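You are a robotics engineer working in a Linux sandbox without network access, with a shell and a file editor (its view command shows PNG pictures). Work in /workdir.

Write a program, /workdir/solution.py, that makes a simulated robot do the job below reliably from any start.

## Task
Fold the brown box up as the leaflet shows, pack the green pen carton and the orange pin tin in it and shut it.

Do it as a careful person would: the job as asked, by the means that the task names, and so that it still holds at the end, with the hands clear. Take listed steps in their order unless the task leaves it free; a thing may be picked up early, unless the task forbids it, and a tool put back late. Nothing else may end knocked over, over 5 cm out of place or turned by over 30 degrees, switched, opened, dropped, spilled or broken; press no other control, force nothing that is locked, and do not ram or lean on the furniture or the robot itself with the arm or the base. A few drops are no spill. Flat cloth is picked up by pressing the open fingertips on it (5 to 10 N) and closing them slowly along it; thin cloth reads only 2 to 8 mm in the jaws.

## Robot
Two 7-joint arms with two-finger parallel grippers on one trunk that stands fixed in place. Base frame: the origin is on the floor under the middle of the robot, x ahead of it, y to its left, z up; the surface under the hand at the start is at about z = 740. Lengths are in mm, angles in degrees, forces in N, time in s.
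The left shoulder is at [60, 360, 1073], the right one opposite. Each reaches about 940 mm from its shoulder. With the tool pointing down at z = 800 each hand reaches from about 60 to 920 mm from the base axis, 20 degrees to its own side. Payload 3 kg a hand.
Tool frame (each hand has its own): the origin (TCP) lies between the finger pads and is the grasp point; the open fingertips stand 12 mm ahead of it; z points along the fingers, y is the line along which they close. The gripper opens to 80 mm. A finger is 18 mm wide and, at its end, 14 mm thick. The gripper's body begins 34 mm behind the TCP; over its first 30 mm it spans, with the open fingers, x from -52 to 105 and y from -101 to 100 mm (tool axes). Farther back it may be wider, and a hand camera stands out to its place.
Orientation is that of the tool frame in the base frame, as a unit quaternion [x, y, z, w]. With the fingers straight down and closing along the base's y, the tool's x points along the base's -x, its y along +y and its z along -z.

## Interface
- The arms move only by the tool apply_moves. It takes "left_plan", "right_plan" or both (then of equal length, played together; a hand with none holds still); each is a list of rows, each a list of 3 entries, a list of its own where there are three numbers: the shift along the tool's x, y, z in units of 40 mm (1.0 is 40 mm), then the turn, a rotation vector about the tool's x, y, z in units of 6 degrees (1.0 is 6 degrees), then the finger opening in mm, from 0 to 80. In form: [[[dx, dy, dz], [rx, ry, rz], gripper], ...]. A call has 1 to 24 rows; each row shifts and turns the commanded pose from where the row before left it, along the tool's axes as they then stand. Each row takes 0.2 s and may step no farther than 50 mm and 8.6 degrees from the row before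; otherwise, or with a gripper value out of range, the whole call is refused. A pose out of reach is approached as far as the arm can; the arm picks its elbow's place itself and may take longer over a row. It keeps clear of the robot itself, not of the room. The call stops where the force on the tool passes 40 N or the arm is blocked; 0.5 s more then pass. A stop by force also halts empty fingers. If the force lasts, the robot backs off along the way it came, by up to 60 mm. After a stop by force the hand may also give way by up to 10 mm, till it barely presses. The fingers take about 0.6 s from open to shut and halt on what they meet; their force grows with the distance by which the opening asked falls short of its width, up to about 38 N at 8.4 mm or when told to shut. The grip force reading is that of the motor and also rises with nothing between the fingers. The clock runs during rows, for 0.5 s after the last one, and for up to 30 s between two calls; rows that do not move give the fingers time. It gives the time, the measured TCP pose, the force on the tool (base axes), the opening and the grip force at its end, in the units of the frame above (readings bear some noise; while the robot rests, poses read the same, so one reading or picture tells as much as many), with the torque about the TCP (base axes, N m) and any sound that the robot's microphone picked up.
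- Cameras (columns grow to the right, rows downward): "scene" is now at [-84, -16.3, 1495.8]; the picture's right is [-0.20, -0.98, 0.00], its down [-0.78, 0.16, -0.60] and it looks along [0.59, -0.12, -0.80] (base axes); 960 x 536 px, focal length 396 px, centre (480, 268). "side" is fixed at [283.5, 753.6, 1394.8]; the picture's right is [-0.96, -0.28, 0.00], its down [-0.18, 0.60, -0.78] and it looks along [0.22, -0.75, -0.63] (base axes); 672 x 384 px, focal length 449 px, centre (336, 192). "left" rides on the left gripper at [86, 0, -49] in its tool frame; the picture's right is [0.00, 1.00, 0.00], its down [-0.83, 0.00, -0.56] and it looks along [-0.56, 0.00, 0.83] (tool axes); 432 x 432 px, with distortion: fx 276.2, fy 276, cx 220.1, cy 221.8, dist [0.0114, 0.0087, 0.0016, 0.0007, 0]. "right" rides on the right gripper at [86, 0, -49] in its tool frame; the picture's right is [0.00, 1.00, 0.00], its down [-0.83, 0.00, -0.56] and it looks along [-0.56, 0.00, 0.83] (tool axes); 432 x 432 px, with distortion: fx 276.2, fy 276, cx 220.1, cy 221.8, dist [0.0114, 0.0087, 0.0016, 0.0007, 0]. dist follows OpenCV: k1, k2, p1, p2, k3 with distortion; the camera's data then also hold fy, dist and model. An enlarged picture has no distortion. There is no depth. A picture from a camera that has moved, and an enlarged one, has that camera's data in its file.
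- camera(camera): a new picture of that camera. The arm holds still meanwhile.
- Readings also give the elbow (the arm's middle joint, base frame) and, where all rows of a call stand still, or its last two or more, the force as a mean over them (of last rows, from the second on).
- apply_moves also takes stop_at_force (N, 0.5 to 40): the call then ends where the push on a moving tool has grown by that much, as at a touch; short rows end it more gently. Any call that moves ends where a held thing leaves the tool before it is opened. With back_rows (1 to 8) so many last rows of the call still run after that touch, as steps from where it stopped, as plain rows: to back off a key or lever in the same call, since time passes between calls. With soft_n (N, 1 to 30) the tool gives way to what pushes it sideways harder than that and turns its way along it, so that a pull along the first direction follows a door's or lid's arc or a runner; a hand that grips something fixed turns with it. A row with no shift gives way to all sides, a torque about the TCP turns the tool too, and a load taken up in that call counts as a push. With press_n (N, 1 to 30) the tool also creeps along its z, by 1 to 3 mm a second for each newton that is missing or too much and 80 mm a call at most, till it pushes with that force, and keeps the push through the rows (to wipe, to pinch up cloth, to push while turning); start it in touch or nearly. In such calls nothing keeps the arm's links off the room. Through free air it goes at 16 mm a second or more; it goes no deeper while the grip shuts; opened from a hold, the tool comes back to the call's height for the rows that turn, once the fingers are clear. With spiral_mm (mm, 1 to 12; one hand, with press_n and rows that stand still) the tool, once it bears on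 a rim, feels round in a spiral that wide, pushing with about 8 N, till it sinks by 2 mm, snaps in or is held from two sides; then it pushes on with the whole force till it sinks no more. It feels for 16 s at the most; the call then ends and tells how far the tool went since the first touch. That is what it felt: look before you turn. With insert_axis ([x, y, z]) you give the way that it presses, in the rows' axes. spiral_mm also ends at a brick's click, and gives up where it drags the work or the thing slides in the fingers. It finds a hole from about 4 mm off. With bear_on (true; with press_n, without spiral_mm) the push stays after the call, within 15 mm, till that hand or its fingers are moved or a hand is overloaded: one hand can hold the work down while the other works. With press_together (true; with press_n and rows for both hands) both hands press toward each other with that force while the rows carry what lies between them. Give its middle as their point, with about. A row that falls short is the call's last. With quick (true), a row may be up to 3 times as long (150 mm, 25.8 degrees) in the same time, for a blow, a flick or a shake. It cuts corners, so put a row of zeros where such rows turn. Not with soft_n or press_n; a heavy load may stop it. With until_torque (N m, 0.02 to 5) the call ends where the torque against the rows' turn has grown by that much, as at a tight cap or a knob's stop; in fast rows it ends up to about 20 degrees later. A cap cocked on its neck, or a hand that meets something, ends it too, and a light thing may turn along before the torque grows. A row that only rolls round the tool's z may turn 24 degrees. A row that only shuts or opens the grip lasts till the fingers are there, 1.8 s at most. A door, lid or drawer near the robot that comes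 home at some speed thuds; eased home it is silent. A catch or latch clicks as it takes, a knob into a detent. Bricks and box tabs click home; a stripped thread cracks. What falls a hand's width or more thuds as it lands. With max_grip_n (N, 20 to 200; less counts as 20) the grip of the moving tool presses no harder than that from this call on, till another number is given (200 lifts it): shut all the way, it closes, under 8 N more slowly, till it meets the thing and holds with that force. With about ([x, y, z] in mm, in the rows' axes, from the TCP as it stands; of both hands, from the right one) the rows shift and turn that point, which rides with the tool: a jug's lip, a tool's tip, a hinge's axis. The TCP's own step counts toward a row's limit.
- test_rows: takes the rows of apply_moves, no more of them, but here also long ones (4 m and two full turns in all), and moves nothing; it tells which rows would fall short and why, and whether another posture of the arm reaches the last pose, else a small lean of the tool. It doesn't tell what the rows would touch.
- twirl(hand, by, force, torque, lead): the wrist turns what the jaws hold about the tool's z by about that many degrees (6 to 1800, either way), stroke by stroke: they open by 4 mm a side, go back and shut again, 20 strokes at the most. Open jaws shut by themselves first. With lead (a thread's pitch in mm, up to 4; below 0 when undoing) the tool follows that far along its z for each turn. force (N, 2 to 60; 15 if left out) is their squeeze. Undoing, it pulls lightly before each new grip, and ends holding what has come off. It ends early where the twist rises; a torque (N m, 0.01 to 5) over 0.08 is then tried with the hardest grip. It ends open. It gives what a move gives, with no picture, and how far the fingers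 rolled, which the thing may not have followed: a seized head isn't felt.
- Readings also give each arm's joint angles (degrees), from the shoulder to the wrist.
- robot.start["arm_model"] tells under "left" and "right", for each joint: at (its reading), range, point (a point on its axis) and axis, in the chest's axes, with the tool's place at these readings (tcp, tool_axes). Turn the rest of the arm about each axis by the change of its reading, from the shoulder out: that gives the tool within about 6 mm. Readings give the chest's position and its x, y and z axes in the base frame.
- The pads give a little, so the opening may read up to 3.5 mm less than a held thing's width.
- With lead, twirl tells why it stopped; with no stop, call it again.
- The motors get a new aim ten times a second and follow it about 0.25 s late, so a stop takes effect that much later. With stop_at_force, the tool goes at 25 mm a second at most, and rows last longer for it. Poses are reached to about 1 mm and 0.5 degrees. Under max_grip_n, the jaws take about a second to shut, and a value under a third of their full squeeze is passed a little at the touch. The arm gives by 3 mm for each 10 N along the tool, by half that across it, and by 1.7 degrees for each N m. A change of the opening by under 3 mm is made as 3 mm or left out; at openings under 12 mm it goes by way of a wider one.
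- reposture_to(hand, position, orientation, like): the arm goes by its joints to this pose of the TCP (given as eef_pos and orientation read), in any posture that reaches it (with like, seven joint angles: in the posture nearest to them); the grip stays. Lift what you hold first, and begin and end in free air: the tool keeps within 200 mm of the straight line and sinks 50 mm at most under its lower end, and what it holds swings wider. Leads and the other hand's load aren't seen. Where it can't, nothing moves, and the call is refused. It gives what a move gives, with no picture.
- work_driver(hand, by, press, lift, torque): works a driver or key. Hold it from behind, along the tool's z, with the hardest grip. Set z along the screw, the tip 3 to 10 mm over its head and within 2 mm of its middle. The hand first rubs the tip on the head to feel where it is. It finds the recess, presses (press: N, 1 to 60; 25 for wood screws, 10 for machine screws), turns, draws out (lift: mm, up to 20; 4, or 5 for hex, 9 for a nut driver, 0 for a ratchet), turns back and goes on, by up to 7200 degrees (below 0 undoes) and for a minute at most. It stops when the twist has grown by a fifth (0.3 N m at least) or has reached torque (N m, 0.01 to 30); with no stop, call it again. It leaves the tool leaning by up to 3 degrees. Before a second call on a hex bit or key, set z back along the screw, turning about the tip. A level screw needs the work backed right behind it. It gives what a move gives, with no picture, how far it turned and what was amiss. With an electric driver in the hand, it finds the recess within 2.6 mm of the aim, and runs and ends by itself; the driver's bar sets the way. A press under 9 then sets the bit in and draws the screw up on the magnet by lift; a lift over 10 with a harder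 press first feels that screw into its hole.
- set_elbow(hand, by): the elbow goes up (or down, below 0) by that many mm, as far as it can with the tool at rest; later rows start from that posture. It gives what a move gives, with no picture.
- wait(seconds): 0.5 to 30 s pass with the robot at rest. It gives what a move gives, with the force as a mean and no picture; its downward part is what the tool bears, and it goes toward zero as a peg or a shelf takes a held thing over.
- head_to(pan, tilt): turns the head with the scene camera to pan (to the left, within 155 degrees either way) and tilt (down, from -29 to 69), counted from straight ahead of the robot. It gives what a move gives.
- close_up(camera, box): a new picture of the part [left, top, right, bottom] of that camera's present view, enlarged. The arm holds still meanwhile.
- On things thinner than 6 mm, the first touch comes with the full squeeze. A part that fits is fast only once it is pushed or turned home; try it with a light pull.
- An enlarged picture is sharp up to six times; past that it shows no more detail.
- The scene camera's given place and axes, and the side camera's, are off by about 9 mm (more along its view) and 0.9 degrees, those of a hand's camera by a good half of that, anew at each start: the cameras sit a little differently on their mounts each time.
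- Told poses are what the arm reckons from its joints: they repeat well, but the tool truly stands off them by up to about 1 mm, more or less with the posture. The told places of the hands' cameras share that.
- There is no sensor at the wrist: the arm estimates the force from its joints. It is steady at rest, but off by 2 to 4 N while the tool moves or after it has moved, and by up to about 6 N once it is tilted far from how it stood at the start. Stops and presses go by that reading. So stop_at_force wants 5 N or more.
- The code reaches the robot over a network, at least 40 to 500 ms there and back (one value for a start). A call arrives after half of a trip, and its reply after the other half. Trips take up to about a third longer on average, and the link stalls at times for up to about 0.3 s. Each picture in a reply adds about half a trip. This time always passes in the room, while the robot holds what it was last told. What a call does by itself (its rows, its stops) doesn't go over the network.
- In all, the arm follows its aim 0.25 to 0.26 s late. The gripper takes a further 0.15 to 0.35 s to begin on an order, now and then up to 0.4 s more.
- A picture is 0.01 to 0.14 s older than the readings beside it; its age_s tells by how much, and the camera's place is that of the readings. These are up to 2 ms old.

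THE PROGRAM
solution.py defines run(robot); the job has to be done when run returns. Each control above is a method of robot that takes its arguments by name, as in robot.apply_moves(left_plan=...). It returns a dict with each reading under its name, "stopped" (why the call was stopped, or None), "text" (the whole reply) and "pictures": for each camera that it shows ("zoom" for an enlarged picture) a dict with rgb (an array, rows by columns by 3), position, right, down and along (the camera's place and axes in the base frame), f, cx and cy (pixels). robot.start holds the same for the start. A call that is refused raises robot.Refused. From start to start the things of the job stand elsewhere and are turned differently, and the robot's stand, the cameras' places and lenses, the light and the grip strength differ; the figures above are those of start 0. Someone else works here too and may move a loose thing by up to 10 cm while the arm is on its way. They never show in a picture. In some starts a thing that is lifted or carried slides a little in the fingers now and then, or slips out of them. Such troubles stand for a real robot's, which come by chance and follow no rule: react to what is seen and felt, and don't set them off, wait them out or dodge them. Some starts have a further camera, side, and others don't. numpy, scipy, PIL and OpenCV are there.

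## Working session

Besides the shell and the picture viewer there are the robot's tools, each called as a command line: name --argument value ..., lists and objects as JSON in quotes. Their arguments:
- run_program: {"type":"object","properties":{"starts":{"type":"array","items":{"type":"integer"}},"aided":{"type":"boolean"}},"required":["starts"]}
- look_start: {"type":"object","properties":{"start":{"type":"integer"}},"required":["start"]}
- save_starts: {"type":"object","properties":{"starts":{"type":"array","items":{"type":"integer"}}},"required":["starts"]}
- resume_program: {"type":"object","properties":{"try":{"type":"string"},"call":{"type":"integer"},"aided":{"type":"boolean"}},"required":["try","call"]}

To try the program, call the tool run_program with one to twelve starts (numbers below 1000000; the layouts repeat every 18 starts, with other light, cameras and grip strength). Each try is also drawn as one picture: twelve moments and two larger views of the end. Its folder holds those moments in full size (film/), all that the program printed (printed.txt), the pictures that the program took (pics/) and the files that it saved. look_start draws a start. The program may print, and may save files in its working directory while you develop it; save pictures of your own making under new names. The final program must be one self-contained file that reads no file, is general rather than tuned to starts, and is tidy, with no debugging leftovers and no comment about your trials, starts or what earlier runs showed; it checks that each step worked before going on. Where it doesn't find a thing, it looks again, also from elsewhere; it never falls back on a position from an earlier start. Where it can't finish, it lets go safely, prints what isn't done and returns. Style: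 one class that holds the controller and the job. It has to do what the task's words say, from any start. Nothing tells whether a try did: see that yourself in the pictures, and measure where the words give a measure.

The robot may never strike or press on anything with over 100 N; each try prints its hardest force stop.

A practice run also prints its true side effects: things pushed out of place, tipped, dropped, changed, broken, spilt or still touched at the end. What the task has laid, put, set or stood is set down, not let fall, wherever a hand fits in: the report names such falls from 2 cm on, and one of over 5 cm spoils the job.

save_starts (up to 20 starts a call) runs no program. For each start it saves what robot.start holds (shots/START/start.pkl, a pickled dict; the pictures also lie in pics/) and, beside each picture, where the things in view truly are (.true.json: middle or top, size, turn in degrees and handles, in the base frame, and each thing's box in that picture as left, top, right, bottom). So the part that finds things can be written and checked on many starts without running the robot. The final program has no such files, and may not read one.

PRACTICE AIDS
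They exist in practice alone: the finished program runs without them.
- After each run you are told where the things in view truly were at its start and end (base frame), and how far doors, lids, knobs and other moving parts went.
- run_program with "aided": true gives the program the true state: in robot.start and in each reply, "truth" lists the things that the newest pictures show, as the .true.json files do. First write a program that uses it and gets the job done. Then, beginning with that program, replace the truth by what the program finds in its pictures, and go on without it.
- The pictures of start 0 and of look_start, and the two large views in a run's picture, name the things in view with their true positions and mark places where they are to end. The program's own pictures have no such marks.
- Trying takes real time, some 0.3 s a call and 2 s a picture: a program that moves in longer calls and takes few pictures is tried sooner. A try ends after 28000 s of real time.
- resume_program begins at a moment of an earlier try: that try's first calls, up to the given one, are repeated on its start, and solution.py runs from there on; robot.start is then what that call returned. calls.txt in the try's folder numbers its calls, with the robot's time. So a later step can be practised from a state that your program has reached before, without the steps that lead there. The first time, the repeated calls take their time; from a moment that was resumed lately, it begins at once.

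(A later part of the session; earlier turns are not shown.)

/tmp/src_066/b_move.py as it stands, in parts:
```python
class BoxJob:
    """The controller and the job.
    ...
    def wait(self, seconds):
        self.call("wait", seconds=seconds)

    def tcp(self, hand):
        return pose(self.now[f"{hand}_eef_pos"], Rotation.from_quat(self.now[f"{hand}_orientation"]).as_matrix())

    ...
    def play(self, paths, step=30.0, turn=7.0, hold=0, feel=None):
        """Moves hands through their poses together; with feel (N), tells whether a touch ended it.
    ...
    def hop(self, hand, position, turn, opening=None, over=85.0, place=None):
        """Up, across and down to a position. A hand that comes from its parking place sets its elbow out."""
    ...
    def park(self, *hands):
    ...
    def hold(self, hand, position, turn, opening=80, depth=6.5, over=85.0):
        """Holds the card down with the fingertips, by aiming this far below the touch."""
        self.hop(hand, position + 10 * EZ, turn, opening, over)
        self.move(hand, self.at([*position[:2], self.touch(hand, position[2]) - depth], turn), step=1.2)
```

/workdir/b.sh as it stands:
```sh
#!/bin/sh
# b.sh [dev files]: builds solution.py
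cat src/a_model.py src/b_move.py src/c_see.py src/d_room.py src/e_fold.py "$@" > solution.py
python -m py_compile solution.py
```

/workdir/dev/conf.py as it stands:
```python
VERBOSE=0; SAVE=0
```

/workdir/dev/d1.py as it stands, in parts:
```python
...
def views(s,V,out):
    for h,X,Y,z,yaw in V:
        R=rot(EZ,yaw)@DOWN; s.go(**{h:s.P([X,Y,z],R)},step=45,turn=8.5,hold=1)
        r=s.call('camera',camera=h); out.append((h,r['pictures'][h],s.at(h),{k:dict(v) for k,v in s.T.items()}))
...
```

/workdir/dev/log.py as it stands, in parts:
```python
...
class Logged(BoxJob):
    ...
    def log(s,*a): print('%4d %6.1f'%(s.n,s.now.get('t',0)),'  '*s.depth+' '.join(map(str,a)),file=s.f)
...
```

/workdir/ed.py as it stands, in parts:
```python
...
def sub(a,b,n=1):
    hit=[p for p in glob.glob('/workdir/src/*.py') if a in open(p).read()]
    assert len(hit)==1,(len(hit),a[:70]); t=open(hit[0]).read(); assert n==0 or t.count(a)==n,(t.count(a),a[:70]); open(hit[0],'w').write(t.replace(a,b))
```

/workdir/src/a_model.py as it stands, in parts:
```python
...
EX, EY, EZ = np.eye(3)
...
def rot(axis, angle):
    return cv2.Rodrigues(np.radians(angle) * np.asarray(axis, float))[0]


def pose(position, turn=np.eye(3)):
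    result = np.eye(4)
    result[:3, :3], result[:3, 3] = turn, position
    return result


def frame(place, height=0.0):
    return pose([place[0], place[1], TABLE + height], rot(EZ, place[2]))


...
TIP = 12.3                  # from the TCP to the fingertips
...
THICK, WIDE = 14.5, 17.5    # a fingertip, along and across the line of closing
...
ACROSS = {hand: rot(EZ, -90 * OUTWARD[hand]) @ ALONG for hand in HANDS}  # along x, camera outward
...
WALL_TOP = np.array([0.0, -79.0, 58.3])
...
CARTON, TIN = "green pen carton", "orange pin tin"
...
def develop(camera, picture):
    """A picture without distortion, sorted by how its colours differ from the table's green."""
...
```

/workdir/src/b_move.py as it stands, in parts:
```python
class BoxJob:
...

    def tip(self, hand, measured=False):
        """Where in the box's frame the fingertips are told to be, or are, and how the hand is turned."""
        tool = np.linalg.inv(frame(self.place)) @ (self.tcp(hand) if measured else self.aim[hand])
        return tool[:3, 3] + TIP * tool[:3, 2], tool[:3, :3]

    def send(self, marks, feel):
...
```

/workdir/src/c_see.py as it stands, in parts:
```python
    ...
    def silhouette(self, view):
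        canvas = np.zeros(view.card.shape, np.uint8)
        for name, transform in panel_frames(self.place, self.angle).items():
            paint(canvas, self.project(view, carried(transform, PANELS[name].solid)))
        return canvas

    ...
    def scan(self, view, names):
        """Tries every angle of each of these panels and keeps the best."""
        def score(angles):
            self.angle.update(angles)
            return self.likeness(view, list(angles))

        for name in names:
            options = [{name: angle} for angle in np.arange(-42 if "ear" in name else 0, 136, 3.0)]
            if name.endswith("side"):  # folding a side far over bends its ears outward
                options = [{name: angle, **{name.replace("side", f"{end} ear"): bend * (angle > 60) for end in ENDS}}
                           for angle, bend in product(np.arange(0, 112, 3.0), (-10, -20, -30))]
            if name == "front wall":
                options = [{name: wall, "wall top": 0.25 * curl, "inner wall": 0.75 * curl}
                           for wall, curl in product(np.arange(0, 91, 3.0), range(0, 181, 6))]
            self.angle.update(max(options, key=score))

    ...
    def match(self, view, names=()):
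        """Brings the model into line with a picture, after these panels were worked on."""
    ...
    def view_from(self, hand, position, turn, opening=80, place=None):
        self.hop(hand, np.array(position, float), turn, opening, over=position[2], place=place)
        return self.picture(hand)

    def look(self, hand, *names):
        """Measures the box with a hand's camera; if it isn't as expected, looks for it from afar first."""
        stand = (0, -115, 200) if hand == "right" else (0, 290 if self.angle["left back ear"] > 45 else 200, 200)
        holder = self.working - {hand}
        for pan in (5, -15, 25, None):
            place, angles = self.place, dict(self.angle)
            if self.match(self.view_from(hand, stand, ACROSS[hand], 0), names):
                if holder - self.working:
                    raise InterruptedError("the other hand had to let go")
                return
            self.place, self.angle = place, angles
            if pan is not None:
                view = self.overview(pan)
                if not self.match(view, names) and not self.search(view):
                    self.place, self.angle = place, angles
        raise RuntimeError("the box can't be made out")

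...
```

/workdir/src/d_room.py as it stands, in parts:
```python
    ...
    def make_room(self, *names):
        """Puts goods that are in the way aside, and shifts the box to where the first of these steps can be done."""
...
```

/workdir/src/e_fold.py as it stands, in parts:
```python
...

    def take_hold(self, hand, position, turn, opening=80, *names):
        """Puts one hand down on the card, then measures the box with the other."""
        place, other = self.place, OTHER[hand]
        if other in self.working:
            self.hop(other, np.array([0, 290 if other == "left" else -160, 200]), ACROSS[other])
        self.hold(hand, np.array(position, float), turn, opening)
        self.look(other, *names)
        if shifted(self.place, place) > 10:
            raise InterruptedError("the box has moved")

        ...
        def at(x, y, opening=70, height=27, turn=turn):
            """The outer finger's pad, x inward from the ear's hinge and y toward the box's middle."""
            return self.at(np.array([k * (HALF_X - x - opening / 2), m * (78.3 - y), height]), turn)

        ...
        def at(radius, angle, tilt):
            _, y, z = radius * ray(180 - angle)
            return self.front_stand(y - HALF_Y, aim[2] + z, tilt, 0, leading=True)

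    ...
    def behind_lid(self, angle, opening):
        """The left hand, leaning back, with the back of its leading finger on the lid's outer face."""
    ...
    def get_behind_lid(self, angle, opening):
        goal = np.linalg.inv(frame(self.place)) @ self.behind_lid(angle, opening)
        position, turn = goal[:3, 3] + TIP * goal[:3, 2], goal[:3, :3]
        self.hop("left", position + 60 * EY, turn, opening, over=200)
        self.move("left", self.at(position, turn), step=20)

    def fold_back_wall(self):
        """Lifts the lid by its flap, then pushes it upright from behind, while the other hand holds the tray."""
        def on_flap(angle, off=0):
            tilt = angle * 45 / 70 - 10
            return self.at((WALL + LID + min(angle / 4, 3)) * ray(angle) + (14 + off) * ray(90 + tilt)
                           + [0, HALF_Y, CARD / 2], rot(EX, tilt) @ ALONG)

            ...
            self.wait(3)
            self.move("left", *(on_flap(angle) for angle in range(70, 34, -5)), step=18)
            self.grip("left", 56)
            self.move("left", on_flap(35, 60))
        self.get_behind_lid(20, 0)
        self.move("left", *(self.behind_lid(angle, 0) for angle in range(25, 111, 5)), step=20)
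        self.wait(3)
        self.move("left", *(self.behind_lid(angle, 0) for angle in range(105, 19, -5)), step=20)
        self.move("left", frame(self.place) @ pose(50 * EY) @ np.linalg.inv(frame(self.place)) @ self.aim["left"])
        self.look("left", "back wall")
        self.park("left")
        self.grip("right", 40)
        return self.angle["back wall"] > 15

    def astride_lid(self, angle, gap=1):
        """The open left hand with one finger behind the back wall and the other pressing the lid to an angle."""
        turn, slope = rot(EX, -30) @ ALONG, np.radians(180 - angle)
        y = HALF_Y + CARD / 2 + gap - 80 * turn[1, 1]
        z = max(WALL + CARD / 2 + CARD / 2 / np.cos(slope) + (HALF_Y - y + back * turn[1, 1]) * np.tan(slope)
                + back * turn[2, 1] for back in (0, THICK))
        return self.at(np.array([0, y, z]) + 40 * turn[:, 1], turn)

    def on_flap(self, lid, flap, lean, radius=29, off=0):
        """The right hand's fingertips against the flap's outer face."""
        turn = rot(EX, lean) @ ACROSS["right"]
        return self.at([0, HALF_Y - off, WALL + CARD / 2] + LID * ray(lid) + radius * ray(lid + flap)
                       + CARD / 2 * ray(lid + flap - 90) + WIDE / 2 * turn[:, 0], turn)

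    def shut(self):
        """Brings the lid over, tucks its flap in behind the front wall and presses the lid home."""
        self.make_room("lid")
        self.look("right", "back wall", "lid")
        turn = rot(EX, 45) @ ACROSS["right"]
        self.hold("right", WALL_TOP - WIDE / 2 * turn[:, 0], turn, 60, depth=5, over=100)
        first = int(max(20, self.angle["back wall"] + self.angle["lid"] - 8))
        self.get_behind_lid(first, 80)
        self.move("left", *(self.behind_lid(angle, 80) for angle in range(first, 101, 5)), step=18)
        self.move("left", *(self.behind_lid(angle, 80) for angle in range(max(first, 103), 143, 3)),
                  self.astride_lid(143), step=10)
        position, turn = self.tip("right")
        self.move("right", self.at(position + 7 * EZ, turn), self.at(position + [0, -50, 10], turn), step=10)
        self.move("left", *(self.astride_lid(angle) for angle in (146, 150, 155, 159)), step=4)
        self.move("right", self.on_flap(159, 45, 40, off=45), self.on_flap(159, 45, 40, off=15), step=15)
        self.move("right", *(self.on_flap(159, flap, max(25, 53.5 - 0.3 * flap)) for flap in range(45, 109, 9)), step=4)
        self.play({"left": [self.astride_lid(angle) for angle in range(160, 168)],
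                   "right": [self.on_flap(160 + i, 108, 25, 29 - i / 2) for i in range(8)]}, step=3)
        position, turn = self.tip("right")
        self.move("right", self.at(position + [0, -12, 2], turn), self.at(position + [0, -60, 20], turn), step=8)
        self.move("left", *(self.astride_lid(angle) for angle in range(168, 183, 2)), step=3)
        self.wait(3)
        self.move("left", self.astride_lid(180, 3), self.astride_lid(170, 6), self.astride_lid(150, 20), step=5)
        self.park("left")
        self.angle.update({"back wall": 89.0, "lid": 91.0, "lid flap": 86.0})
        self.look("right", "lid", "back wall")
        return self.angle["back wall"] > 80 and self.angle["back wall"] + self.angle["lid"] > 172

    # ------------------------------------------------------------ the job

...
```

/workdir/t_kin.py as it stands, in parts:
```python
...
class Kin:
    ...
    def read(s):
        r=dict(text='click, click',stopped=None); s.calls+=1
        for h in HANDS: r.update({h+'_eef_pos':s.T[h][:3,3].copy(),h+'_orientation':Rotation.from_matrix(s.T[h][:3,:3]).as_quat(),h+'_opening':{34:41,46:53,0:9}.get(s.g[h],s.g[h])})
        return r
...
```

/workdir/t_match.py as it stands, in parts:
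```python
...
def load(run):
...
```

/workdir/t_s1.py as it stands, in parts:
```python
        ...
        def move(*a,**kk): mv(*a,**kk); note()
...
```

View /workdir/m0.png

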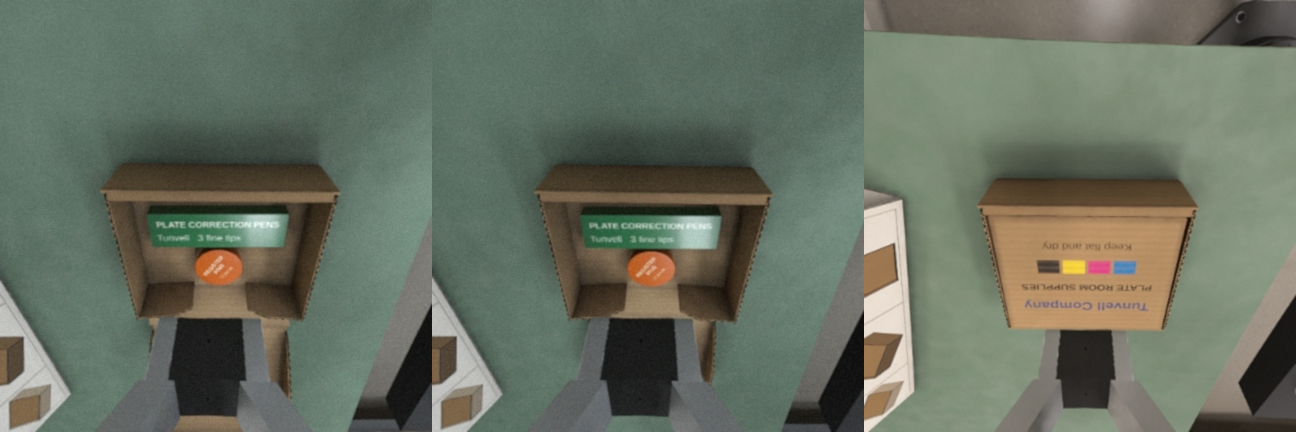

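```bash
cd /workdir && cat > /tmp/e.py <<'EOF'
from ed import sub
sub('''            if name == "front wall":
                options = [{name: wall, "wall top"''','''            if name == "lid":
                options = [{"back wall": wall, name: lid} for wall, lid in product(np.arange(0, 91, 5.0), range(0, 96, 5))
                           if lid < wall + 20]
            if name == "front wall":
                options = [{name: wall, "wall top"''')
sub('''np.arange(-42 if "ear" in name else 0, 136, 3.0)]''','''np.arange(-42 if "ear" in name else 0, 91 if "wall" in name else 136, 3.0)]''')
sub('''            if self.match(self.view_from(hand, stand, ACROSS[hand], 0), names):
                if holder - self.working:
                    raise InterruptedError("the other hand had to let go")
                return
''','''            view = self.view_from(hand, stand, ACROSS[hand], 0)
            if self.match(view, names):
                if holder - self.working:
                    raise InterruptedError("the other hand had to let go")
                return view
''')
t=open('/workdir/src/e_fold.py').read()
a=t.index('    def shut(self)'); b=t.index('    # ------------------------------------------------------------ the job')
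t=t[:a]+'''    def tuck_lid(self):
        """The left hand brings the lid over, while the right holds the tray and then steers the flap in."""
        turn = rot(EX, 45) @ ACROSS["right"]
        self.hold("right", WALL_TOP - WIDE / 2 * turn[:, 0], turn, 60, depth=5, over=100)
        first = int(np.clip(self.angle["back wall"] + 0.7 * self.angle["lid"] - 10, 20, 100))
        self.get_behind_lid(first, 80)
        self.move("left", *(self.behind_lid(angle, 80) for angle in range(first, 101, 5)), step=18)
        self.move("left", *(self.behind_lid(angle, 80) for angle in range(103, 143, 3)), self.astride_lid(143), step=10)
        position, turn = self.tip("right")
        self.move("right", self.at(position + 7 * EZ, turn), self.at(position + [0, -50, 10], turn), step=10)
        self.move("left", *(self.astride_lid(angle) for angle in (146, 150, 155, 159)), step=4)
        self.move("right", self.on_flap(159, 45, 40, off=45), self.on_flap(159, 45, 40, off=15), step=15)
        self.move("right", *(self.on_flap(159, flap, max(25, 53.5 - 0.3 * flap)) for flap in range(45, 109, 9)), step=4)
        self.play({"left": [self.astride_lid(angle) for angle in range(160, 168)],
                   "right": [self.on_flap(160 + i, 108, 25, 29 - i / 2) for i in range(8)]}, step=3)
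        position, turn = self.tip("right")
        self.move("right", self.at(position + [0, -12, 2], turn), self.at(position + [0, -60, 20], turn), step=8)

    def shut(self):
        """Tucks the lid's flap in behind the front wall and presses the lid home."""
        self.make_room("lid")
        self.stand_back("right")
        self.look("left", "back wall", "lid")
        if self.angle["back wall"] + self.angle["lid"] < 15 and not self.fold_back_wall():
            return False
        self.look("right")
        if self.angle["back wall"] + self.angle["lid"] < 162:
            self.tuck_lid()
        else:
            self.hop("left", *self.in_box_frame(self.astride_lid(150, 20)), 80, over=200)
        self.move("left", *(self.astride_lid(angle) for angle in range(168, 183, 2)), step=3)
        self.wait(3)
        self.move("left", self.astride_lid(180, 3), self.astride_lid(170, 6), self.astride_lid(150, 20), step=5)
        self.park("left")
        self.angle.update({"back wall": 89.0, "lid": 91.0, "lid flap": 86.0})
        view = self.look("right", "lid")
        hidden = (view.masks[CARTON] & self.silhouette(view)).sum() < 300
        return hidden and self.angle["back wall"] > 80 and self.angle["back wall"] + self.angle["lid"] > 172

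'''+t[b:]
open('/workdir/src/e_fold.py','w').write(t)
sub('''        tool = np.linalg.inv(frame(self.place)) @ (self.tcp(hand) if measured else self.aim[hand])
        return tool[:3, 3] + TIP * tool[:3, 2], tool[:3, :3]
''','''        return self.in_box_frame(self.tcp(hand) if measured else self.aim[hand])
''')
sub('''    def tip(self, hand, measured=False):''','''    def in_box_frame(self, tcp):
        """The fingertips' position in the box's frame, and the hand's turn, for a pose of the TCP."""
        tool = np.linalg.inv(frame(self.place)) @ tcp
        return tool[:3, 3] + TIP * tool[:3, 2], tool[:3, :3]

    def tip(self, hand, measured=False):''')
sub('''        goal = np.linalg.inv(frame(self.place)) @ self.behind_lid(angle, opening)
        position, turn = goal[:3, 3] + TIP * goal[:3, 2], goal[:3, :3]
''','''        position, turn = self.in_box_frame(self.behind_lid(angle, opening))
''')
sub('''        if other in self.working:
            self.hop(other, np.array([0, 290 if other == "left" else -160, 200]), ACROSS[other])
        self.hold(''','''        self.stand_back(other)
        self.hold(''')
sub('''    def take_hold(self''','''    def stand_back(self, hand):
        if hand in self.working:
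            self.hop(hand, np.array([0, 290 if hand == "left" else -160, 200]), ACROSS[hand])

    def take_hold(self''')
sub('''        self.move("left", frame(self.place) @ pose(50 * EY) @ np.linalg.inv(frame(self.place)) @ self.aim["left"])
''','''        position, turn = self.tip("left")
        self.move("left", self.at(position + 50 * EY, turn))
''')
EOF
PYTHONPATH=. python /tmp/e.py && ./b.sh && cat > t_lid.py <<'EOF'
from t_match import *
for run in sys.argv[1:]:
    V=pickle.load(open(f'runs/{run}/views.pkl','rb')); st=pickle.load(open(f'runs/{run}/state13.pkl','rb'))
    n11=pickle.load(open(f'runs/{run}/state11.pkl','rb'))['n']
    for tag,v in (('left',[v for v in V if v[1]=='left' and v[0]<=n11][-1]),('open',[v for v in V if v[0]>st['n']][0]),('end',V[-1])):
        j=BoxJob(Fake0); j.mount=st['mount']; j.place=v[4]; j.angle=dict(st['angle']); j.angle.update({"back wall": 89.0, "lid": 91.0, "lid flap": 86.0})
        view=develop(v[1],v[2]); t=time.time(); ok=j.match(view,('back wall','lid') if tag=='left' else ('lid',))
        print(run[4:],tag,ok,'BW%.0f L%.0f'%(j.angle['back wall'],j.angle['lid']),[v[3][k]['now'] for k in('back wall','lid') if k in v[3]],(view.masks[CARTON]&j.silhouette(view)).sum(),'%.1fs'%(time.time()-t),end=' | ')
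    print()
EOF
python t_lid.py 066_start0 066_start3 066_start5 066_start8 066_start10 066_start17
```

```text
start0 left True BW17 L12 [3.7] 0 1.0s | start0 open True BW90 L89 [24.0] 1949 0.8s | start0 end True BW97 L83 [0.2] 1958 0.9s | 
start3 left True BW16 L12 [3.4] 0 1.0s | start3 open True BW5 L15 [23.7] 1378 0.9s | start3 end True BW88 L95 [87.8, 93.7] 0 0.8s | 
start5 left True BW16 L13 [3.2] 0 0.9s | start5 open True BW11 L21 [23.7] 951 0.8s | start5 end True BW89 L95 [87.9, 94.6] 0 0.8s | 
start8 left True BW25 L0 [4.0] 0 1.0s | start8 open True BW6 L16 [22.6] 1293 0.9s | start8 end True BW90 L95 [87.9, 94.6] 0 0.8s | 
start10 left True BW17 L12 [4.0] 0 0.9s | start10 open True BW16 L15 [23.6] 1182 0.9s | start10 end True BW89 L95 [87.9, 94.6] 0 0.9s | 
start17 left True BW16 L12 [3.8] 0 0.9s | start17 open True BW18 L0 [22.4] 1745 0.8s | start17 end True BW88 L95 [87.8, 94.0] 0 0.8s | 
```

```bash
cd /workdir && echo "VERBOSE=0; SAVE=1" > dev/conf.py && ./b.sh dev/log.py && cat > sm.sh <<'EOF'
#!/bin/sh
# sm.sh run-prefix : troubles per try
for r in runs/$1_start*; do echo "--- ${r#runs/}"; grep "====\|STOP.*limit\|STOP.*block\|interrupted\|False\|withdraw\|REFUSED\|thud" $r/log.txt | sed -E 's/^ *([0-9]+) +[0-9.]+/\1/; s/ +/ /g; s/the force on the tool passed its limit/LIMIT/; s/stopped in //; s/ est .*//; s/ \(t.*//' | cut -c1-90 | awk '/====/{printf "[%s@%s] ", $3, $1; next} {printf "\n   %s ", $0}'; echo; done
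EOF
chmod +x sm.sh
```

```text
(no output)
```

run_program --starts '[10,1,4,7,9,11]' --aided true

```text
start 10: the program ran to its end; ended at 953 s after 424 calls; force stops 0; side effects: none; picture: runs/069_start10/film.png
truly, at the start (base frame, mm): brown box middle [418.0, 260.0, 742.0], turned -17.0 degrees; green pen carton middle [424.0, -39.0, 749.0], turned -98.0 degrees; brown box inside top [419.0, 262.0, 743.0], turned -17.0 degrees; orange pin tin middle [518.0, -19.0, 749.0], turned -121.0 degrees; brown box right front ear middle [500.0, 122.0, 742.0], turned to 0.0 degrees (shut 90.0, open 0.0); brown box left back ear middle [337.0, 398.0, 742.0], turned to -0.0 degrees (shut 90.0, open 0.0); brown box back wall middle [451.0, 365.0, 742.0], turned to -0.1 degrees (shut 90.0, open 0.0); brown box left lid wing middle [379.0, 499.0, 742.0], turned to -0.0 degrees (shut 90.0, open 0.0); brown box inner wall middle [368.0, 98.0, 742.0], turned to 0.0 degrees (shut 90.0, open 0.0); brown box wall top middle [377.0, 127.0, 742.0], turned to -0.0 degrees (shut 90.0, open 0.0); brown box lid middle [482.0, 464.0, 742.0], turned to 0.1 degrees (shut 90.0, open 0.0); brown box left side middle [305.0, 296.0, 742.0], turned to -0.0 degrees (shut 90.0, open 0.0); brown box front wall middle [386.0, 156.0, 742.0], turned to 0.0 degrees (shut 90.0, open 0.0); brown box right side middle [532.0, 225.0, 742.0], turned to -0.0 degrees (shut 90.0, open 0.0); brown box right back ear middle [564.0, 328.0, 742.0], turned to -0.0 degrees (shut 90.0, open 0.0); brown box lid flap middle [511.0, 559.0, 741.0], turned to -0.0 degrees (shut 90.0, open 0.0)
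truly, at the end (base frame, mm): brown box middle [442.0, -8.0, 741.0], turned 1.0 degrees; green pen carton middle [443.0, -23.0, 752.0], turned -179.0 degrees; brown box inside top [442.0, -6.0, 743.0], turned 1.0 degrees; orange pin tin middle [441.0, 29.0, 752.0], turned -151.0 degrees; thumb nut middle [580.0, 800.0, 747.0], turned 90.0 degrees
truly, parts that move: brown box right front ear turns from 90 (shut) to 0 (open) degrees: 0 at the start, -35.4 to 156.1 on the way, 89.6 at the end; brown box left back ear turns from 90 (shut) to 0 (open) degrees: -0 at the start, -44.9 to 162.5 on the way, 89.5 at the end; brown box back wall turns from 90 (shut) to 0 (open) degrees: -0.1 at the start, -0.4 to 90.6 on the way, 87.9 at the end; brown box left lid wing turns from 90 (shut) to 0 (open) degrees: -0 at the start, -0 to 164.3 on the way, 96.4 at the end; brown box inner wall turns from 90 (shut) to 0 (open) degrees: 0 at the start, 0 to 110.7 on the way, 89.1 at the end; brown box wall top turns from 90 (shut) to 0 (open) degrees: -0 at the start, -0 to 98.2 on the way, 90.2 at the end; brown box lid turns from 90 (shut) to 0 (open) degrees: 0.1 at the start, -0.5 to 94.6 on the way, 94.6 at the end; brown box left side turns from 90 (shut) to 0 (open) degrees: -0 at the start, -0 to 151.1 on the way, 91 at the end
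The box is folded, packed and shut.
calls 424 t 952.5

start 1: the program ran to its end; ended at 934 s after 490 calls; force stops 4, the hardest at 48 N; side effects: none; picture: runs/069_start1/film.png
truly, at the start (base frame, mm): brown box middle [479.0, 23.0, 741.0], turned 1.0 degrees; green pen carton middle [638.0, -214.0, 749.0], turned 41.0 degrees; brown box inside top [479.0, 25.0, 743.0], turned 1.0 degrees; orange pin tin middle [756.0, -207.0, 749.0], turned 170.0 degrees; box leaflet middle [852.0, 182.0, 873.0], turned -82.0 degrees; brown box right back ear middle [596.0, 133.0, 741.0], turned to 0.0 degrees (shut 90.0, open 0.0); brown box inner wall middle [483.0, -148.0, 741.0], turned to -0.0 degrees (shut 90.0, open 0.0); brown box right lid wing middle [583.0, 242.0, 741.0], turned to 0.0 degrees (shut 90.0, open 0.0); brown box right side middle [599.0, 25.0, 741.0], turned to -0.0 degrees (shut 90.0, open 0.0); brown box back wall middle [477.0, 132.0, 741.0], turned to -0.0 degrees (shut 90.0, open 0.0); brown box wall top middle [482.0, -117.0, 741.0], turned to -0.0 degrees (shut 90.0, open 0.0); brown box lid middle [475.0, 236.0, 741.0], turned to 0.0 degrees (shut 90.0, open 0.0); brown box right front ear middle [601.0, -82.0, 741.0], turned to -0.0 degrees (shut 90.0, open 0.0); brown box front wall middle [482.0, -86.0, 741.0], turned to -0.0 degrees (shut 90.0, open 0.0); brown box lid flap middle [473.0, 335.0, 741.0], turned to 0.0 degrees (shut 90.0, open 0.0); brown box left front ear middle [363.0, -87.0, 741.0], turned to -0.0 degrees (shut 90.0, open 0.0)
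truly, at the end (base frame, mm): brown box middle [501.0, -138.0, 741.0], turned -6.0 degrees; green pen carton middle [499.0, -157.0, 752.0], turned -7.0 degrees; brown box inside top [501.0, -136.0, 743.0], turned -6.0 degrees; orange pin tin middle [506.0, -101.0, 752.0], turned -152.0 degrees; brown box wall top middle [492.0, -216.0, 797.0], turned to 89.4 degrees (shut 90.0, open 0.0); thumb nut middle [680.0, 600.0, 747.0], turned 90.0 degrees; brown box left front ear middle [431.0, -209.0, 768.0], turned to 89.6 degrees (shut 90.0, open 0.0); brown box front wall middle [492.0, -219.0, 769.0], turned to 89.5 degrees (shut 90.0, open 0.0); brown box inner wall middle [493.0, -212.0, 769.0], turned to 89.8 degrees (shut 90.0, open 0.0)
truly, parts that move: brown box right back ear turns from 90 (shut) to 0 (open) degrees: 0 at the start, -31.1 to 162.2 on the way, 103 at the end; brown box inner wall turns from 90 (shut) to 0 (open) degrees: -0 at the start, -0 to 110.2 on the way, 89.8 at the end; brown box right lid wing turns from 90 (shut) to 0 (open) degrees: 0 at the start, 0 to 163.5 on the way, 96.1 at the end; brown box right side turns from 90 (shut) to 0 (open) degrees: -0 at the start, -0 to 147.8 on the way, 91.4 at the end; brown box back wall turns from 90 (shut) to 0 (open) degrees: -0 at the start, -0.2 to 90.6 on the way, 51.4 at the end; brown box wall top turns from 90 (shut) to 0 (open) degrees: -0 at the start, -0 to 98.1 on the way, 89.4 at the end; brown box lid turns from 90 (shut) to 0 (open) degrees: 0 at the start, -0.7 to 86.3 on the way, 51.3 at the end; brown box right front ear turns from 90 (shut) to 0 (open) degrees: -0 at the start, -31.1 to 154.2 on the way, 89.6 at the end
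Stopped: shutting the lid failed. Not done: shutting the lid.
calls 490 t 934.2

start 4: the program ran to its end; ended at 891 s after 448 calls; force stops 0; side effects: none; picture: runs/069_start4/film.png
truly, at the start (base frame, mm): brown box middle [413.0, 92.0, 742.0], turned -17.0 degrees; green pen carton middle [379.0, -244.0, 749.0], turned -30.0 degrees; brown box inside top [413.0, 93.0, 743.0], turned -17.0 degrees; orange pin tin middle [516.0, -177.0, 749.0], turned -36.0 degrees; box leaflet middle [720.0, 52.0, 873.0], turned -93.0 degrees; brown box right back ear middle [558.0, 161.0, 742.0], turned to -0.0 degrees (shut 90.0, open 0.0); brown box back wall middle [444.0, 196.0, 742.0], turned to -0.1 degrees (shut 90.0, open 0.0); brown box right side middle [527.0, 58.0, 742.0], turned to -0.0 degrees (shut 90.0, open 0.0); brown box right lid wing middle [578.0, 269.0, 742.0], turned to -0.0 degrees (shut 90.0, open 0.0); brown box lid middle [474.0, 296.0, 742.0], turned to 0.1 degrees (shut 90.0, open 0.0); brown box right front ear middle [496.0, -45.0, 742.0], turned to 0.0 degrees (shut 90.0, open 0.0); brown box left back ear middle [329.0, 229.0, 742.0], turned to -0.0 degrees (shut 90.0, open 0.0); brown box front wall middle [382.0, -13.0, 742.0], turned to 0.0 degrees (shut 90.0, open 0.0); brown box left side middle [299.0, 125.0, 742.0], turned to -0.0 degrees (shut 90.0, open 0.0); brown box left lid wing middle [371.0, 330.0, 742.0], turned to -0.0 degrees (shut 90.0, open 0.0); brown box lid flap middle [502.0, 391.0, 741.0], turned to -0.0 degrees (shut 90.0, open 0.0)
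truly, at the end (base frame, mm): brown box middle [410.0, -202.0, 741.0], turned 0.0 degrees; green pen carton middle [411.0, -219.0, 752.0], turned 0.0 degrees; brown box inside top [410.0, -200.0, 743.0], turned 0.0 degrees; orange pin tin middle [409.0, -166.0, 752.0], turned 54.0 degrees; thumb nut middle [530.0, 600.0, 747.0], turned 90.0 degrees; brown box wall top middle [410.0, -280.0, 797.0], turned to 81.8 degrees (shut 90.0, open 0.0); die spring middle [610.0, 600.0, 752.0], turned 90.0 degrees; brown box front wall middle [410.0, -284.0, 769.0], turned to 89.6 degrees (shut 90.0, open 0.0); brown box inner wall middle [410.0, -277.0, 770.0], turned to 97.3 degrees (shut 90.0, open 0.0); brown box left front ear middle [348.0, -281.0, 769.0], turned to 89.6 degrees (shut 90.0, open 0.0); brown box lid flap middle [410.0, -272.0, 768.0], turned to 85.7 degrees (shut 90.0, open 0.0); brown box right front ear middle [471.0, -280.0, 768.0], turned to 89.6 degrees (shut 90.0, open 0.0); brown box lid middle [410.0, -195.0, 794.0], turned to 94.1 degrees (shut 90.0, open 0.0); press bar middle [710.0, 600.0, 760.0], turned -94.0 degrees
truly, parts that move: brown box right back ear turns from 90 (shut) to 0 (open) degrees: -0 at the start, -43.6 to 162.7 on the way, 89.5 at the end; brown box back wall turns from 90 (shut) to 0 (open) degrees: -0.1 at the start, -0.4 to 90.6 on the way, 87.8 at the end; brown box right side turns from 90 (shut) to 0 (open) degrees: -0 at the start, -0 to 150.8 on the way, 91.1 at the end; brown box right lid wing turns from 90 (shut) to 0 (open) degrees: -0 at the start, -0 to 162.6 on the way, 95 at the end; brown box lid turns from 90 (shut) to 0 (open) degrees: 0.1 at the start, -0.7 to 94.1 on the way, 94.1 at the end; brown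 box right front ear turns from 90 (shut) to 0 (open) degrees: 0 at the start, -43.7 to 154.9 on the way, 89.6 at the end; brown box left back ear turns from 90 (shut) to 0 (open) degrees: -0 at the start, -55.5 to 162.6 on the way, 89.5 at the end; brown box front wall turns from 90 (shut) to 0 (open) degrees: 0 at the start, -0.1 to 90.6 on the way, 89.6 at the end
The box is folded, packed and shut.
calls 448 t 891.1

start 7: the program ran to its end; ended at 232 s after 139 calls; force stops 0; side effects: none; picture: runs/069_start7/film.png
truly, at the start (base frame, mm): brown box middle [574.0, 239.0, 742.0], turned 0.0 degrees; green pen carton middle [522.0, -152.0, 749.0], turned -51.0 degrees; brown box inside top [574.0, 240.0, 743.0], turned 0.0 degrees; orange pin tin middle [551.0, -39.0, 749.0], turned 173.0 degrees; brown box left side middle [455.0, 239.0, 742.0], turned to -0.0 degrees (shut 90.0, open 0.0); brown box back wall middle [574.0, 348.0, 742.0], turned to -0.1 degrees (shut 90.0, open 0.0); brown box left back ear middle [455.0, 346.0, 742.0], turned to -0.0 degrees (shut 90.0, open 0.0); brown box front wall middle [574.0, 129.0, 742.0], turned to 0.0 degrees (shut 90.0, open 0.0); brown box left front ear middle [455.0, 131.0, 742.0], turned to 0.0 degrees (shut 90.0, open 0.0); brown box right side middle [693.0, 239.0, 742.0], turned to -0.0 degrees (shut 90.0, open 0.0); brown box wall top middle [574.0, 99.0, 742.0], turned to -0.0 degrees (shut 90.0, open 0.0); brown box right back ear middle [693.0, 346.0, 742.0], turned to -0.0 degrees (shut 90.0, open 0.0); brown box inner wall middle [574.0, 68.0, 742.0], turned to 0.0 degrees (shut 90.0, open 0.0); brown box lid middle [574.0, 452.0, 742.0], turned to 0.1 degrees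 (shut 90.0, open 0.0); brown box right front ear middle [693.0, 131.0, 742.0], turned to 0.0 degrees (shut 90.0, open 0.0); brown box left lid wing middle [466.0, 456.0, 742.0], turned to -0.0 degrees (shut 90.0, open 0.0)
truly, at the end (base frame, mm): brown box middle [544.0, -21.0, 742.0], turned 1.0 degrees; green pen carton middle [769.0, -131.0, 749.0], turned -104.0 degrees; brown box inside top [544.0, -20.0, 743.0], turned 1.0 degrees; orange pin tin middle [709.0, -207.0, 758.0], turned 115.0 degrees; brown box lid flap middle [541.0, 291.0, 741.0], turned to 0.0 degrees (shut 90.0, open 0.0); thumb nut middle [680.0, 700.0, 747.0], turned 90.0 degrees
truly, parts that move: brown box left side turns from 90 (shut) to 0 (open) degrees: -0 at the start, -0 to 147 on the way, 85.6 at the end; brown box back wall turns from 90 (shut) to 0 (open) degrees: -0.1 at the start, -0.1 to 0 on the way, -0.1 at the end; brown box left back ear turns from 90 (shut) to 0 (open) degrees: -0 at the start, -27.9 to -0 on the way, -12.4 at the end; brown box front wall turns from 90 (shut) to 0 (open) degrees: 0 at the start, 0 to 0.4 on the way, 0.2 at the end; brown box left front ear turns from 90 (shut) to 0 (open) degrees: 0 at the start, -27.9 to 0 on the way, -12.4 at the end; brown box right side turns from 90 (shut) to 0 (open) degrees: -0 at the start, -0 to 1.4 on the way, 1.1 at the end; brown box wall top turns from 90 (shut) to 0 (open) degrees: -0 at the start, -0 to -0 on the way, -0 at the end; brown box right back ear turns from 90 (shut) to 0 (open) degrees: -0 at the start, -0 to 0.1 on the way, 0.1 at the end
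Stopped: the orange pin tin can't be found. Not done: folding the other side up; folding the front ears in; rolling the front wall over them; folding the back ears in; folding the lid's flap; folding the lid's left wing; folding the lid's right wing; folding the back wall up; packing the green pen carton; packing the orange pin tin; shutting the lid.
calls 139 t 231.9

start 9: the program ran to its end; ended at 944 s after 437 calls; force stops 0; side effects: none; picture: runs/069_start9/film.png
truly, at the start (base frame, mm): brown box middle [372.0, 118.0, 741.0], turned 0.0 degrees; green pen carton middle [333.0, -199.0, 749.0], turned -70.0 degrees; brown box inside top [372.0, 120.0, 743.0], turned 0.0 degrees; orange pin tin middle [494.0, -201.0, 749.0], turned 127.0 degrees; brown box right back ear middle [491.0, 226.0, 741.0], turned to 0.0 degrees (shut 90.0, open 0.0); brown box right lid wing middle [480.0, 335.0, 741.0], turned to 0.0 degrees (shut 90.0, open 0.0); brown box right side middle [491.0, 119.0, 741.0], turned to 0.0 degrees (shut 90.0, open 0.0); brown box back wall middle [372.0, 228.0, 741.0], turned to -0.0 degrees (shut 90.0, open 0.0); brown box lid middle [371.0, 332.0, 741.0], turned to 0.0 degrees (shut 90.0, open 0.0); brown box inner wall middle [372.0, -52.0, 741.0], turned to -0.0 degrees (shut 90.0, open 0.0); brown box right front ear middle [491.0, 11.0, 741.0], turned to -0.0 degrees (shut 90.0, open 0.0); brown box wall top middle [372.0, -22.0, 741.0], turned to -0.0 degrees (shut 90.0, open 0.0); brown box front wall middle [372.0, 9.0, 741.0], turned to -0.0 degrees (shut 90.0, open 0.0); brown box lid flap middle [371.0, 431.0, 741.0], turned to 0.0 degrees (shut 90.0, open 0.0); box leaflet middle [820.0, 38.0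, 873.0], turned -81.0 degrees; brown box left back ear middle [253.0, 226.0, 741.0], turned to 0.0 degrees (shut 90.0, open 0.0)
truly, at the end (base frame, mm): brown box middle [440.0, -149.0, 741.0], turned 1.0 degrees; green pen carton middle [441.0, -165.0, 752.0], turned -180.0 degrees; brown box inside top [440.0, -147.0, 743.0], turned 1.0 degrees; orange pin tin middle [441.0, -114.0, 752.0], turned 175.0 degrees; thumb nut middle [530.0, 650.0, 747.0], turned 90.0 degrees; die spring middle [610.0, 650.0, 752.0], turned 90.0 degrees; brown box wall top middle [441.0, -227.0, 796.0], turned to 91.0 degrees (shut 90.0, open 0.0); brown box front wall middle [441.0, -231.0, 769.0], turned to 89.5 degrees (shut 90.0, open 0.0); brown box left front ear middle [379.0, -228.0, 769.0], turned to 89.6 degrees (shut 90.0, open 0.0); brown box inner wall middle [441.0, -223.0, 769.0], turned to 88.3 degrees (shut 90.0, open 0.0); brown box lid flap middle [441.0, -219.0, 769.0], turned to 86.0 degrees (shut 90.0, open 0.0); brown box right front ear middle [502.0, -226.0, 768.0], turned to 89.6 degrees (shut 90.0, open 0.0); press bar middle [710.0, 650.0, 760.0], turned -94.0 degrees
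truly, parts that move: brown box right back ear turns from 90 (shut) to 0 (open) degrees: 0 at the start, -37.1 to 162 on the way, 89.5 at the end; brown box right lid wing turns from 90 (shut) to 0 (open) degrees: 0 at the start, 0 to 164 on the way, 95.9 at the end; brown box right side turns from 90 (shut) to 0 (open) degrees: 0 at the start, 0 to 149.2 on the way, 91.1 at the end; brown box back wall turns from 90 (shut) to 0 (open) degrees: -0 at the start, -0.3 to 90.6 on the way, 87.8 at the end; brown box lid turns from 90 (shut) to 0 (open) degrees: 0 at the start, -0.5 to 93.8 on the way, 93.8 at the end; brown box inner wall turns from 90 (shut) to 0 (open) degrees: -0 at the start, -0 to 110.5 on the way, 88.3 at the end; brown box right front ear turns from 90 (shut) to 0 (open) degrees: -0 at the start, -37.2 to 155 on the way, 89.6 at the end; brown box wall top turns from 90 (shut) to 0 (open) degrees: -0 at the start, -0 to 98.1 on the way, 91 at the end
The box is folded, packed and shut.
calls 437 t 944.4

start 11: the program ran to its end; ended at 980 s after 452 calls; force stops 0; side effects: none; picture: runs/069_start11/film.png
truly, at the start (base frame, mm): brown box middle [427.0, 126.0, 742.0], turned 6.0 degrees; green pen carton middle [414.0, -157.0, 749.0], turned 171.0 degrees; brown box inside top [426.0, 128.0, 743.0], turned 6.0 degrees; orange pin tin middle [575.0, -66.0, 749.0], turned -119.0 degrees; box leaflet middle [721.0, 205.0, 873.0], turned -91.0 degrees; brown box right back ear middle [533.0, 246.0, 742.0], turned to -0.0 degrees (shut 90.0, open 0.0); brown box right lid wing middle [510.0, 353.0, 742.0], turned to -0.0 degrees (shut 90.0, open 0.0); brown box right side middle [545.0, 139.0, 742.0], turned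 to -0.0 degrees (shut 90.0, open 0.0); brown box inner wall middle [445.0, -44.0, 742.0], turned to 0.0 degrees (shut 90.0, open 0.0); brown box back wall middle [415.0, 234.0, 742.0], turned to -0.1 degrees (shut 90.0, open 0.0); brown box wall top middle [442.0, -14.0, 742.0], turned to -0.0 degrees (shut 90.0, open 0.0); brown box lid middle [403.0, 338.0, 742.0], turned to 0.1 degrees (shut 90.0, open 0.0); brown box front wall middle [438.0, 17.0, 742.0], turned to 0.0 degrees (shut 90.0, open 0.0); brown box right front ear middle [557.0, 32.0, 742.0], turned to 0.0 degrees (shut 90.0, open 0.0); brown box lid flap middle [392.0, 437.0, 741.0], turned to -0.0 degrees (shut 90.0, open 0.0); brown box left front ear middle [320.0, 6.0, 742.0], turned to 0.0 degrees (shut 90.0, open 0.0)
truly, at the end (base frame, mm): brown box middle [429.0, -138.0, 741.0], turned 0.0 degrees; green pen carton middle [430.0, -155.0, 752.0], turned -180.0 degrees; brown box inside top [429.0, -137.0, 743.0], turned 0.0 degrees; orange pin tin middle [430.0, -103.0, 752.0], turned -150.0 degrees; thumb nut middle [580.0, 650.0, 747.0], turned 90.0 degrees; die spring middle [660.0, 650.0, 752.0], turned 90.0 degrees; brown box wall top middle [429.0, -217.0, 797.0], turned to 90.1 degrees (shut 90.0, open 0.0); brown box front wall middle [429.0, -220.0, 769.0], turned to 89.5 degrees (shut 90.0, open 0.0); brown box left front ear middle [367.0, -217.0, 768.0], turned to 89.6 degrees (shut 90.0, open 0.0); brown box inner wall middle [429.0, -213.0, 769.0], turned to 89.1 degrees (shut 90.0, open 0.0); brown box lid flap middle [429.0, -209.0, 768.0], turned to 85.7 degrees (shut 90.0, open 0.0); brown box right front ear middle [491.0, -217.0, 768.0], turned to 89.6 degrees (shut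 90.0, open 0.0)
truly, parts that move: brown box right back ear turns from 90 (shut) to 0 (open) degrees: -0 at the start, -45.1 to 163.6 on the way, 89.5 at the end; brown box right lid wing turns from 90 (shut) to 0 (open) degrees: -0 at the start, -0 to 159.7 on the way, 93.5 at the end; brown box right side turns from 90 (shut) to 0 (open) degrees: -0 at the start, -0 to 151.2 on the way, 91.1 at the end; brown box inner wall turns from 90 (shut) to 0 (open) degrees: 0 at the start, 0 to 108.9 on the way, 89.1 at the end; brown box back wall turns from 90 (shut) to 0 (open) degrees: -0.1 at the start, -0.3 to 90.6 on the way, 87.8 at the end; brown box wall top turns from 90 (shut) to 0 (open) degrees: -0 at the start, -0 to 98.1 on the way, 90.1 at the end; brown box lid turns from 90 (shut) to 0 (open) degrees: 0.1 at the start, -0.5 to 94.1 on the way, 94.1 at the end; brown box front wall turns from 90 (shut) to 0 (open) degrees: 0 at the start, 0 to 90.5 on the way, 89.5 at the end
The box is folded, packed and shut.
calls 452 t 979.5
```

```bash
cd /workdir; ./sm.sh 069
```

```text
--- 069_start1
[0@0] [1@23] [2@25] [3@54] [4@77] [5@110] [6@170] [7@203] [8@227] [9@267] [10@292] [11@323] 
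   328 spot right ton [ 598.5 -240.3 35.2] False true [579.0, -249.0, 749.0] 40.0 [12@341] [13@357] 
   386 => False [13@386] 
   400 STOP row 10 (left hand): LIMIT at 47 N 
   400 > withdraw [13@412] 
   427 STOP row 8 (left hand): LIMIT at 40 N 
   427 > withdraw [13@438] 
   453 STOP row 10 (left hand): LIMIT at 48 N 
   453 > withdraw [13@464] 
   479 STOP row 10 (left hand): LIMIT at 44 N 
   479 > withdraw 
   490 > withdraw 
--- 069_start10
[0@0] [1@23] [2@25] [3@78] [4@113] [5@146] [6@203] [7@236] [8@259] [9@294] [10@331] [11@362] [12@378] [13@394] 
--- 069_start11
[0@0] [1@23] [2@25] [3@78] [4@114] [5@159] [6@226] [7@259] [8@282] [9@322] [10@346] [11@386] 
   402 spot right ton [ 433.9 -155.6 1. ] False true [430.0, -155.0, 752.0] -180.0 
   404 spot right ton [ 434.7 -156. 1.3] False true [430.0, -155.0, 752.0] -180.0 [12@406] [13@422] 
--- 069_start4
[0@0] 
   3 match scene False [1@23] [2@25] [3@77] [4@113] [5@157] [6@229] [7@274] [8@297] [9@322] [10@346] [11@386] [12@402] [13@418] 
--- 069_start7
[0@0] [1@23] [2@25] [3@77] 
   113 spot right tin [ 718.7 -203.7 113.6] False true [709.0, -207.0, 758.0] 115.0 
   115 spot right tin [ 715. -204.7 20.1] False true [709.0, -207.0, 758.0] 115.0 
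   117 spot right tin [ 715.5 -204.3 8.3] False true [709.0, -207.0, 758.0] 115.0 
   119 spot right tin [ 715.6 -204.5 -6.6] False true [709.0, -207.0, 758.0] 115.0 
   121 spot right tin [ 716.1 -203.8 -6.5] False true [709.0, -207.0, 758.0] 115.0 
   123 spot right tin [ 715.6 -204.4 179.1] False true [709.0, -207.0, 758.0] 115.0 
   125 spot right tin [ 715.7 -204.9 -5.5] False true [709.0, -207.0, 758.0] 115.0 
   127 spot right tin [ 715.3 -204.6 2.6] False true [709.0, -207.0, 758.0] 115.0 
   129 spot right tin [ 715.5 -204.6 9.4] False true [709.0, -207.0, 758.0] 115.0 
   131 spot right tin [ 715.6 -204.4 5.1] False true [709.0, -207.0, 758.0] 115.0 
   133 spot right tin [ 715.4 -204.7 20. ] False true [709.0, -207.0, 758.0] 115.0 
   133 > withdraw 
--- 069_start9
[0@0] [1@23] [2@25] 
   45 interrupted: the orange pin tin isn't in the fingers 
   45 interrupted: the orange pin tin isn't in the fingers 
   45 > withdraw [3@101] [4@136] [5@169] [6@227] [7@260] [8@283] [9@318] [10@344] [11@375] [12@391] [13@407] 
```

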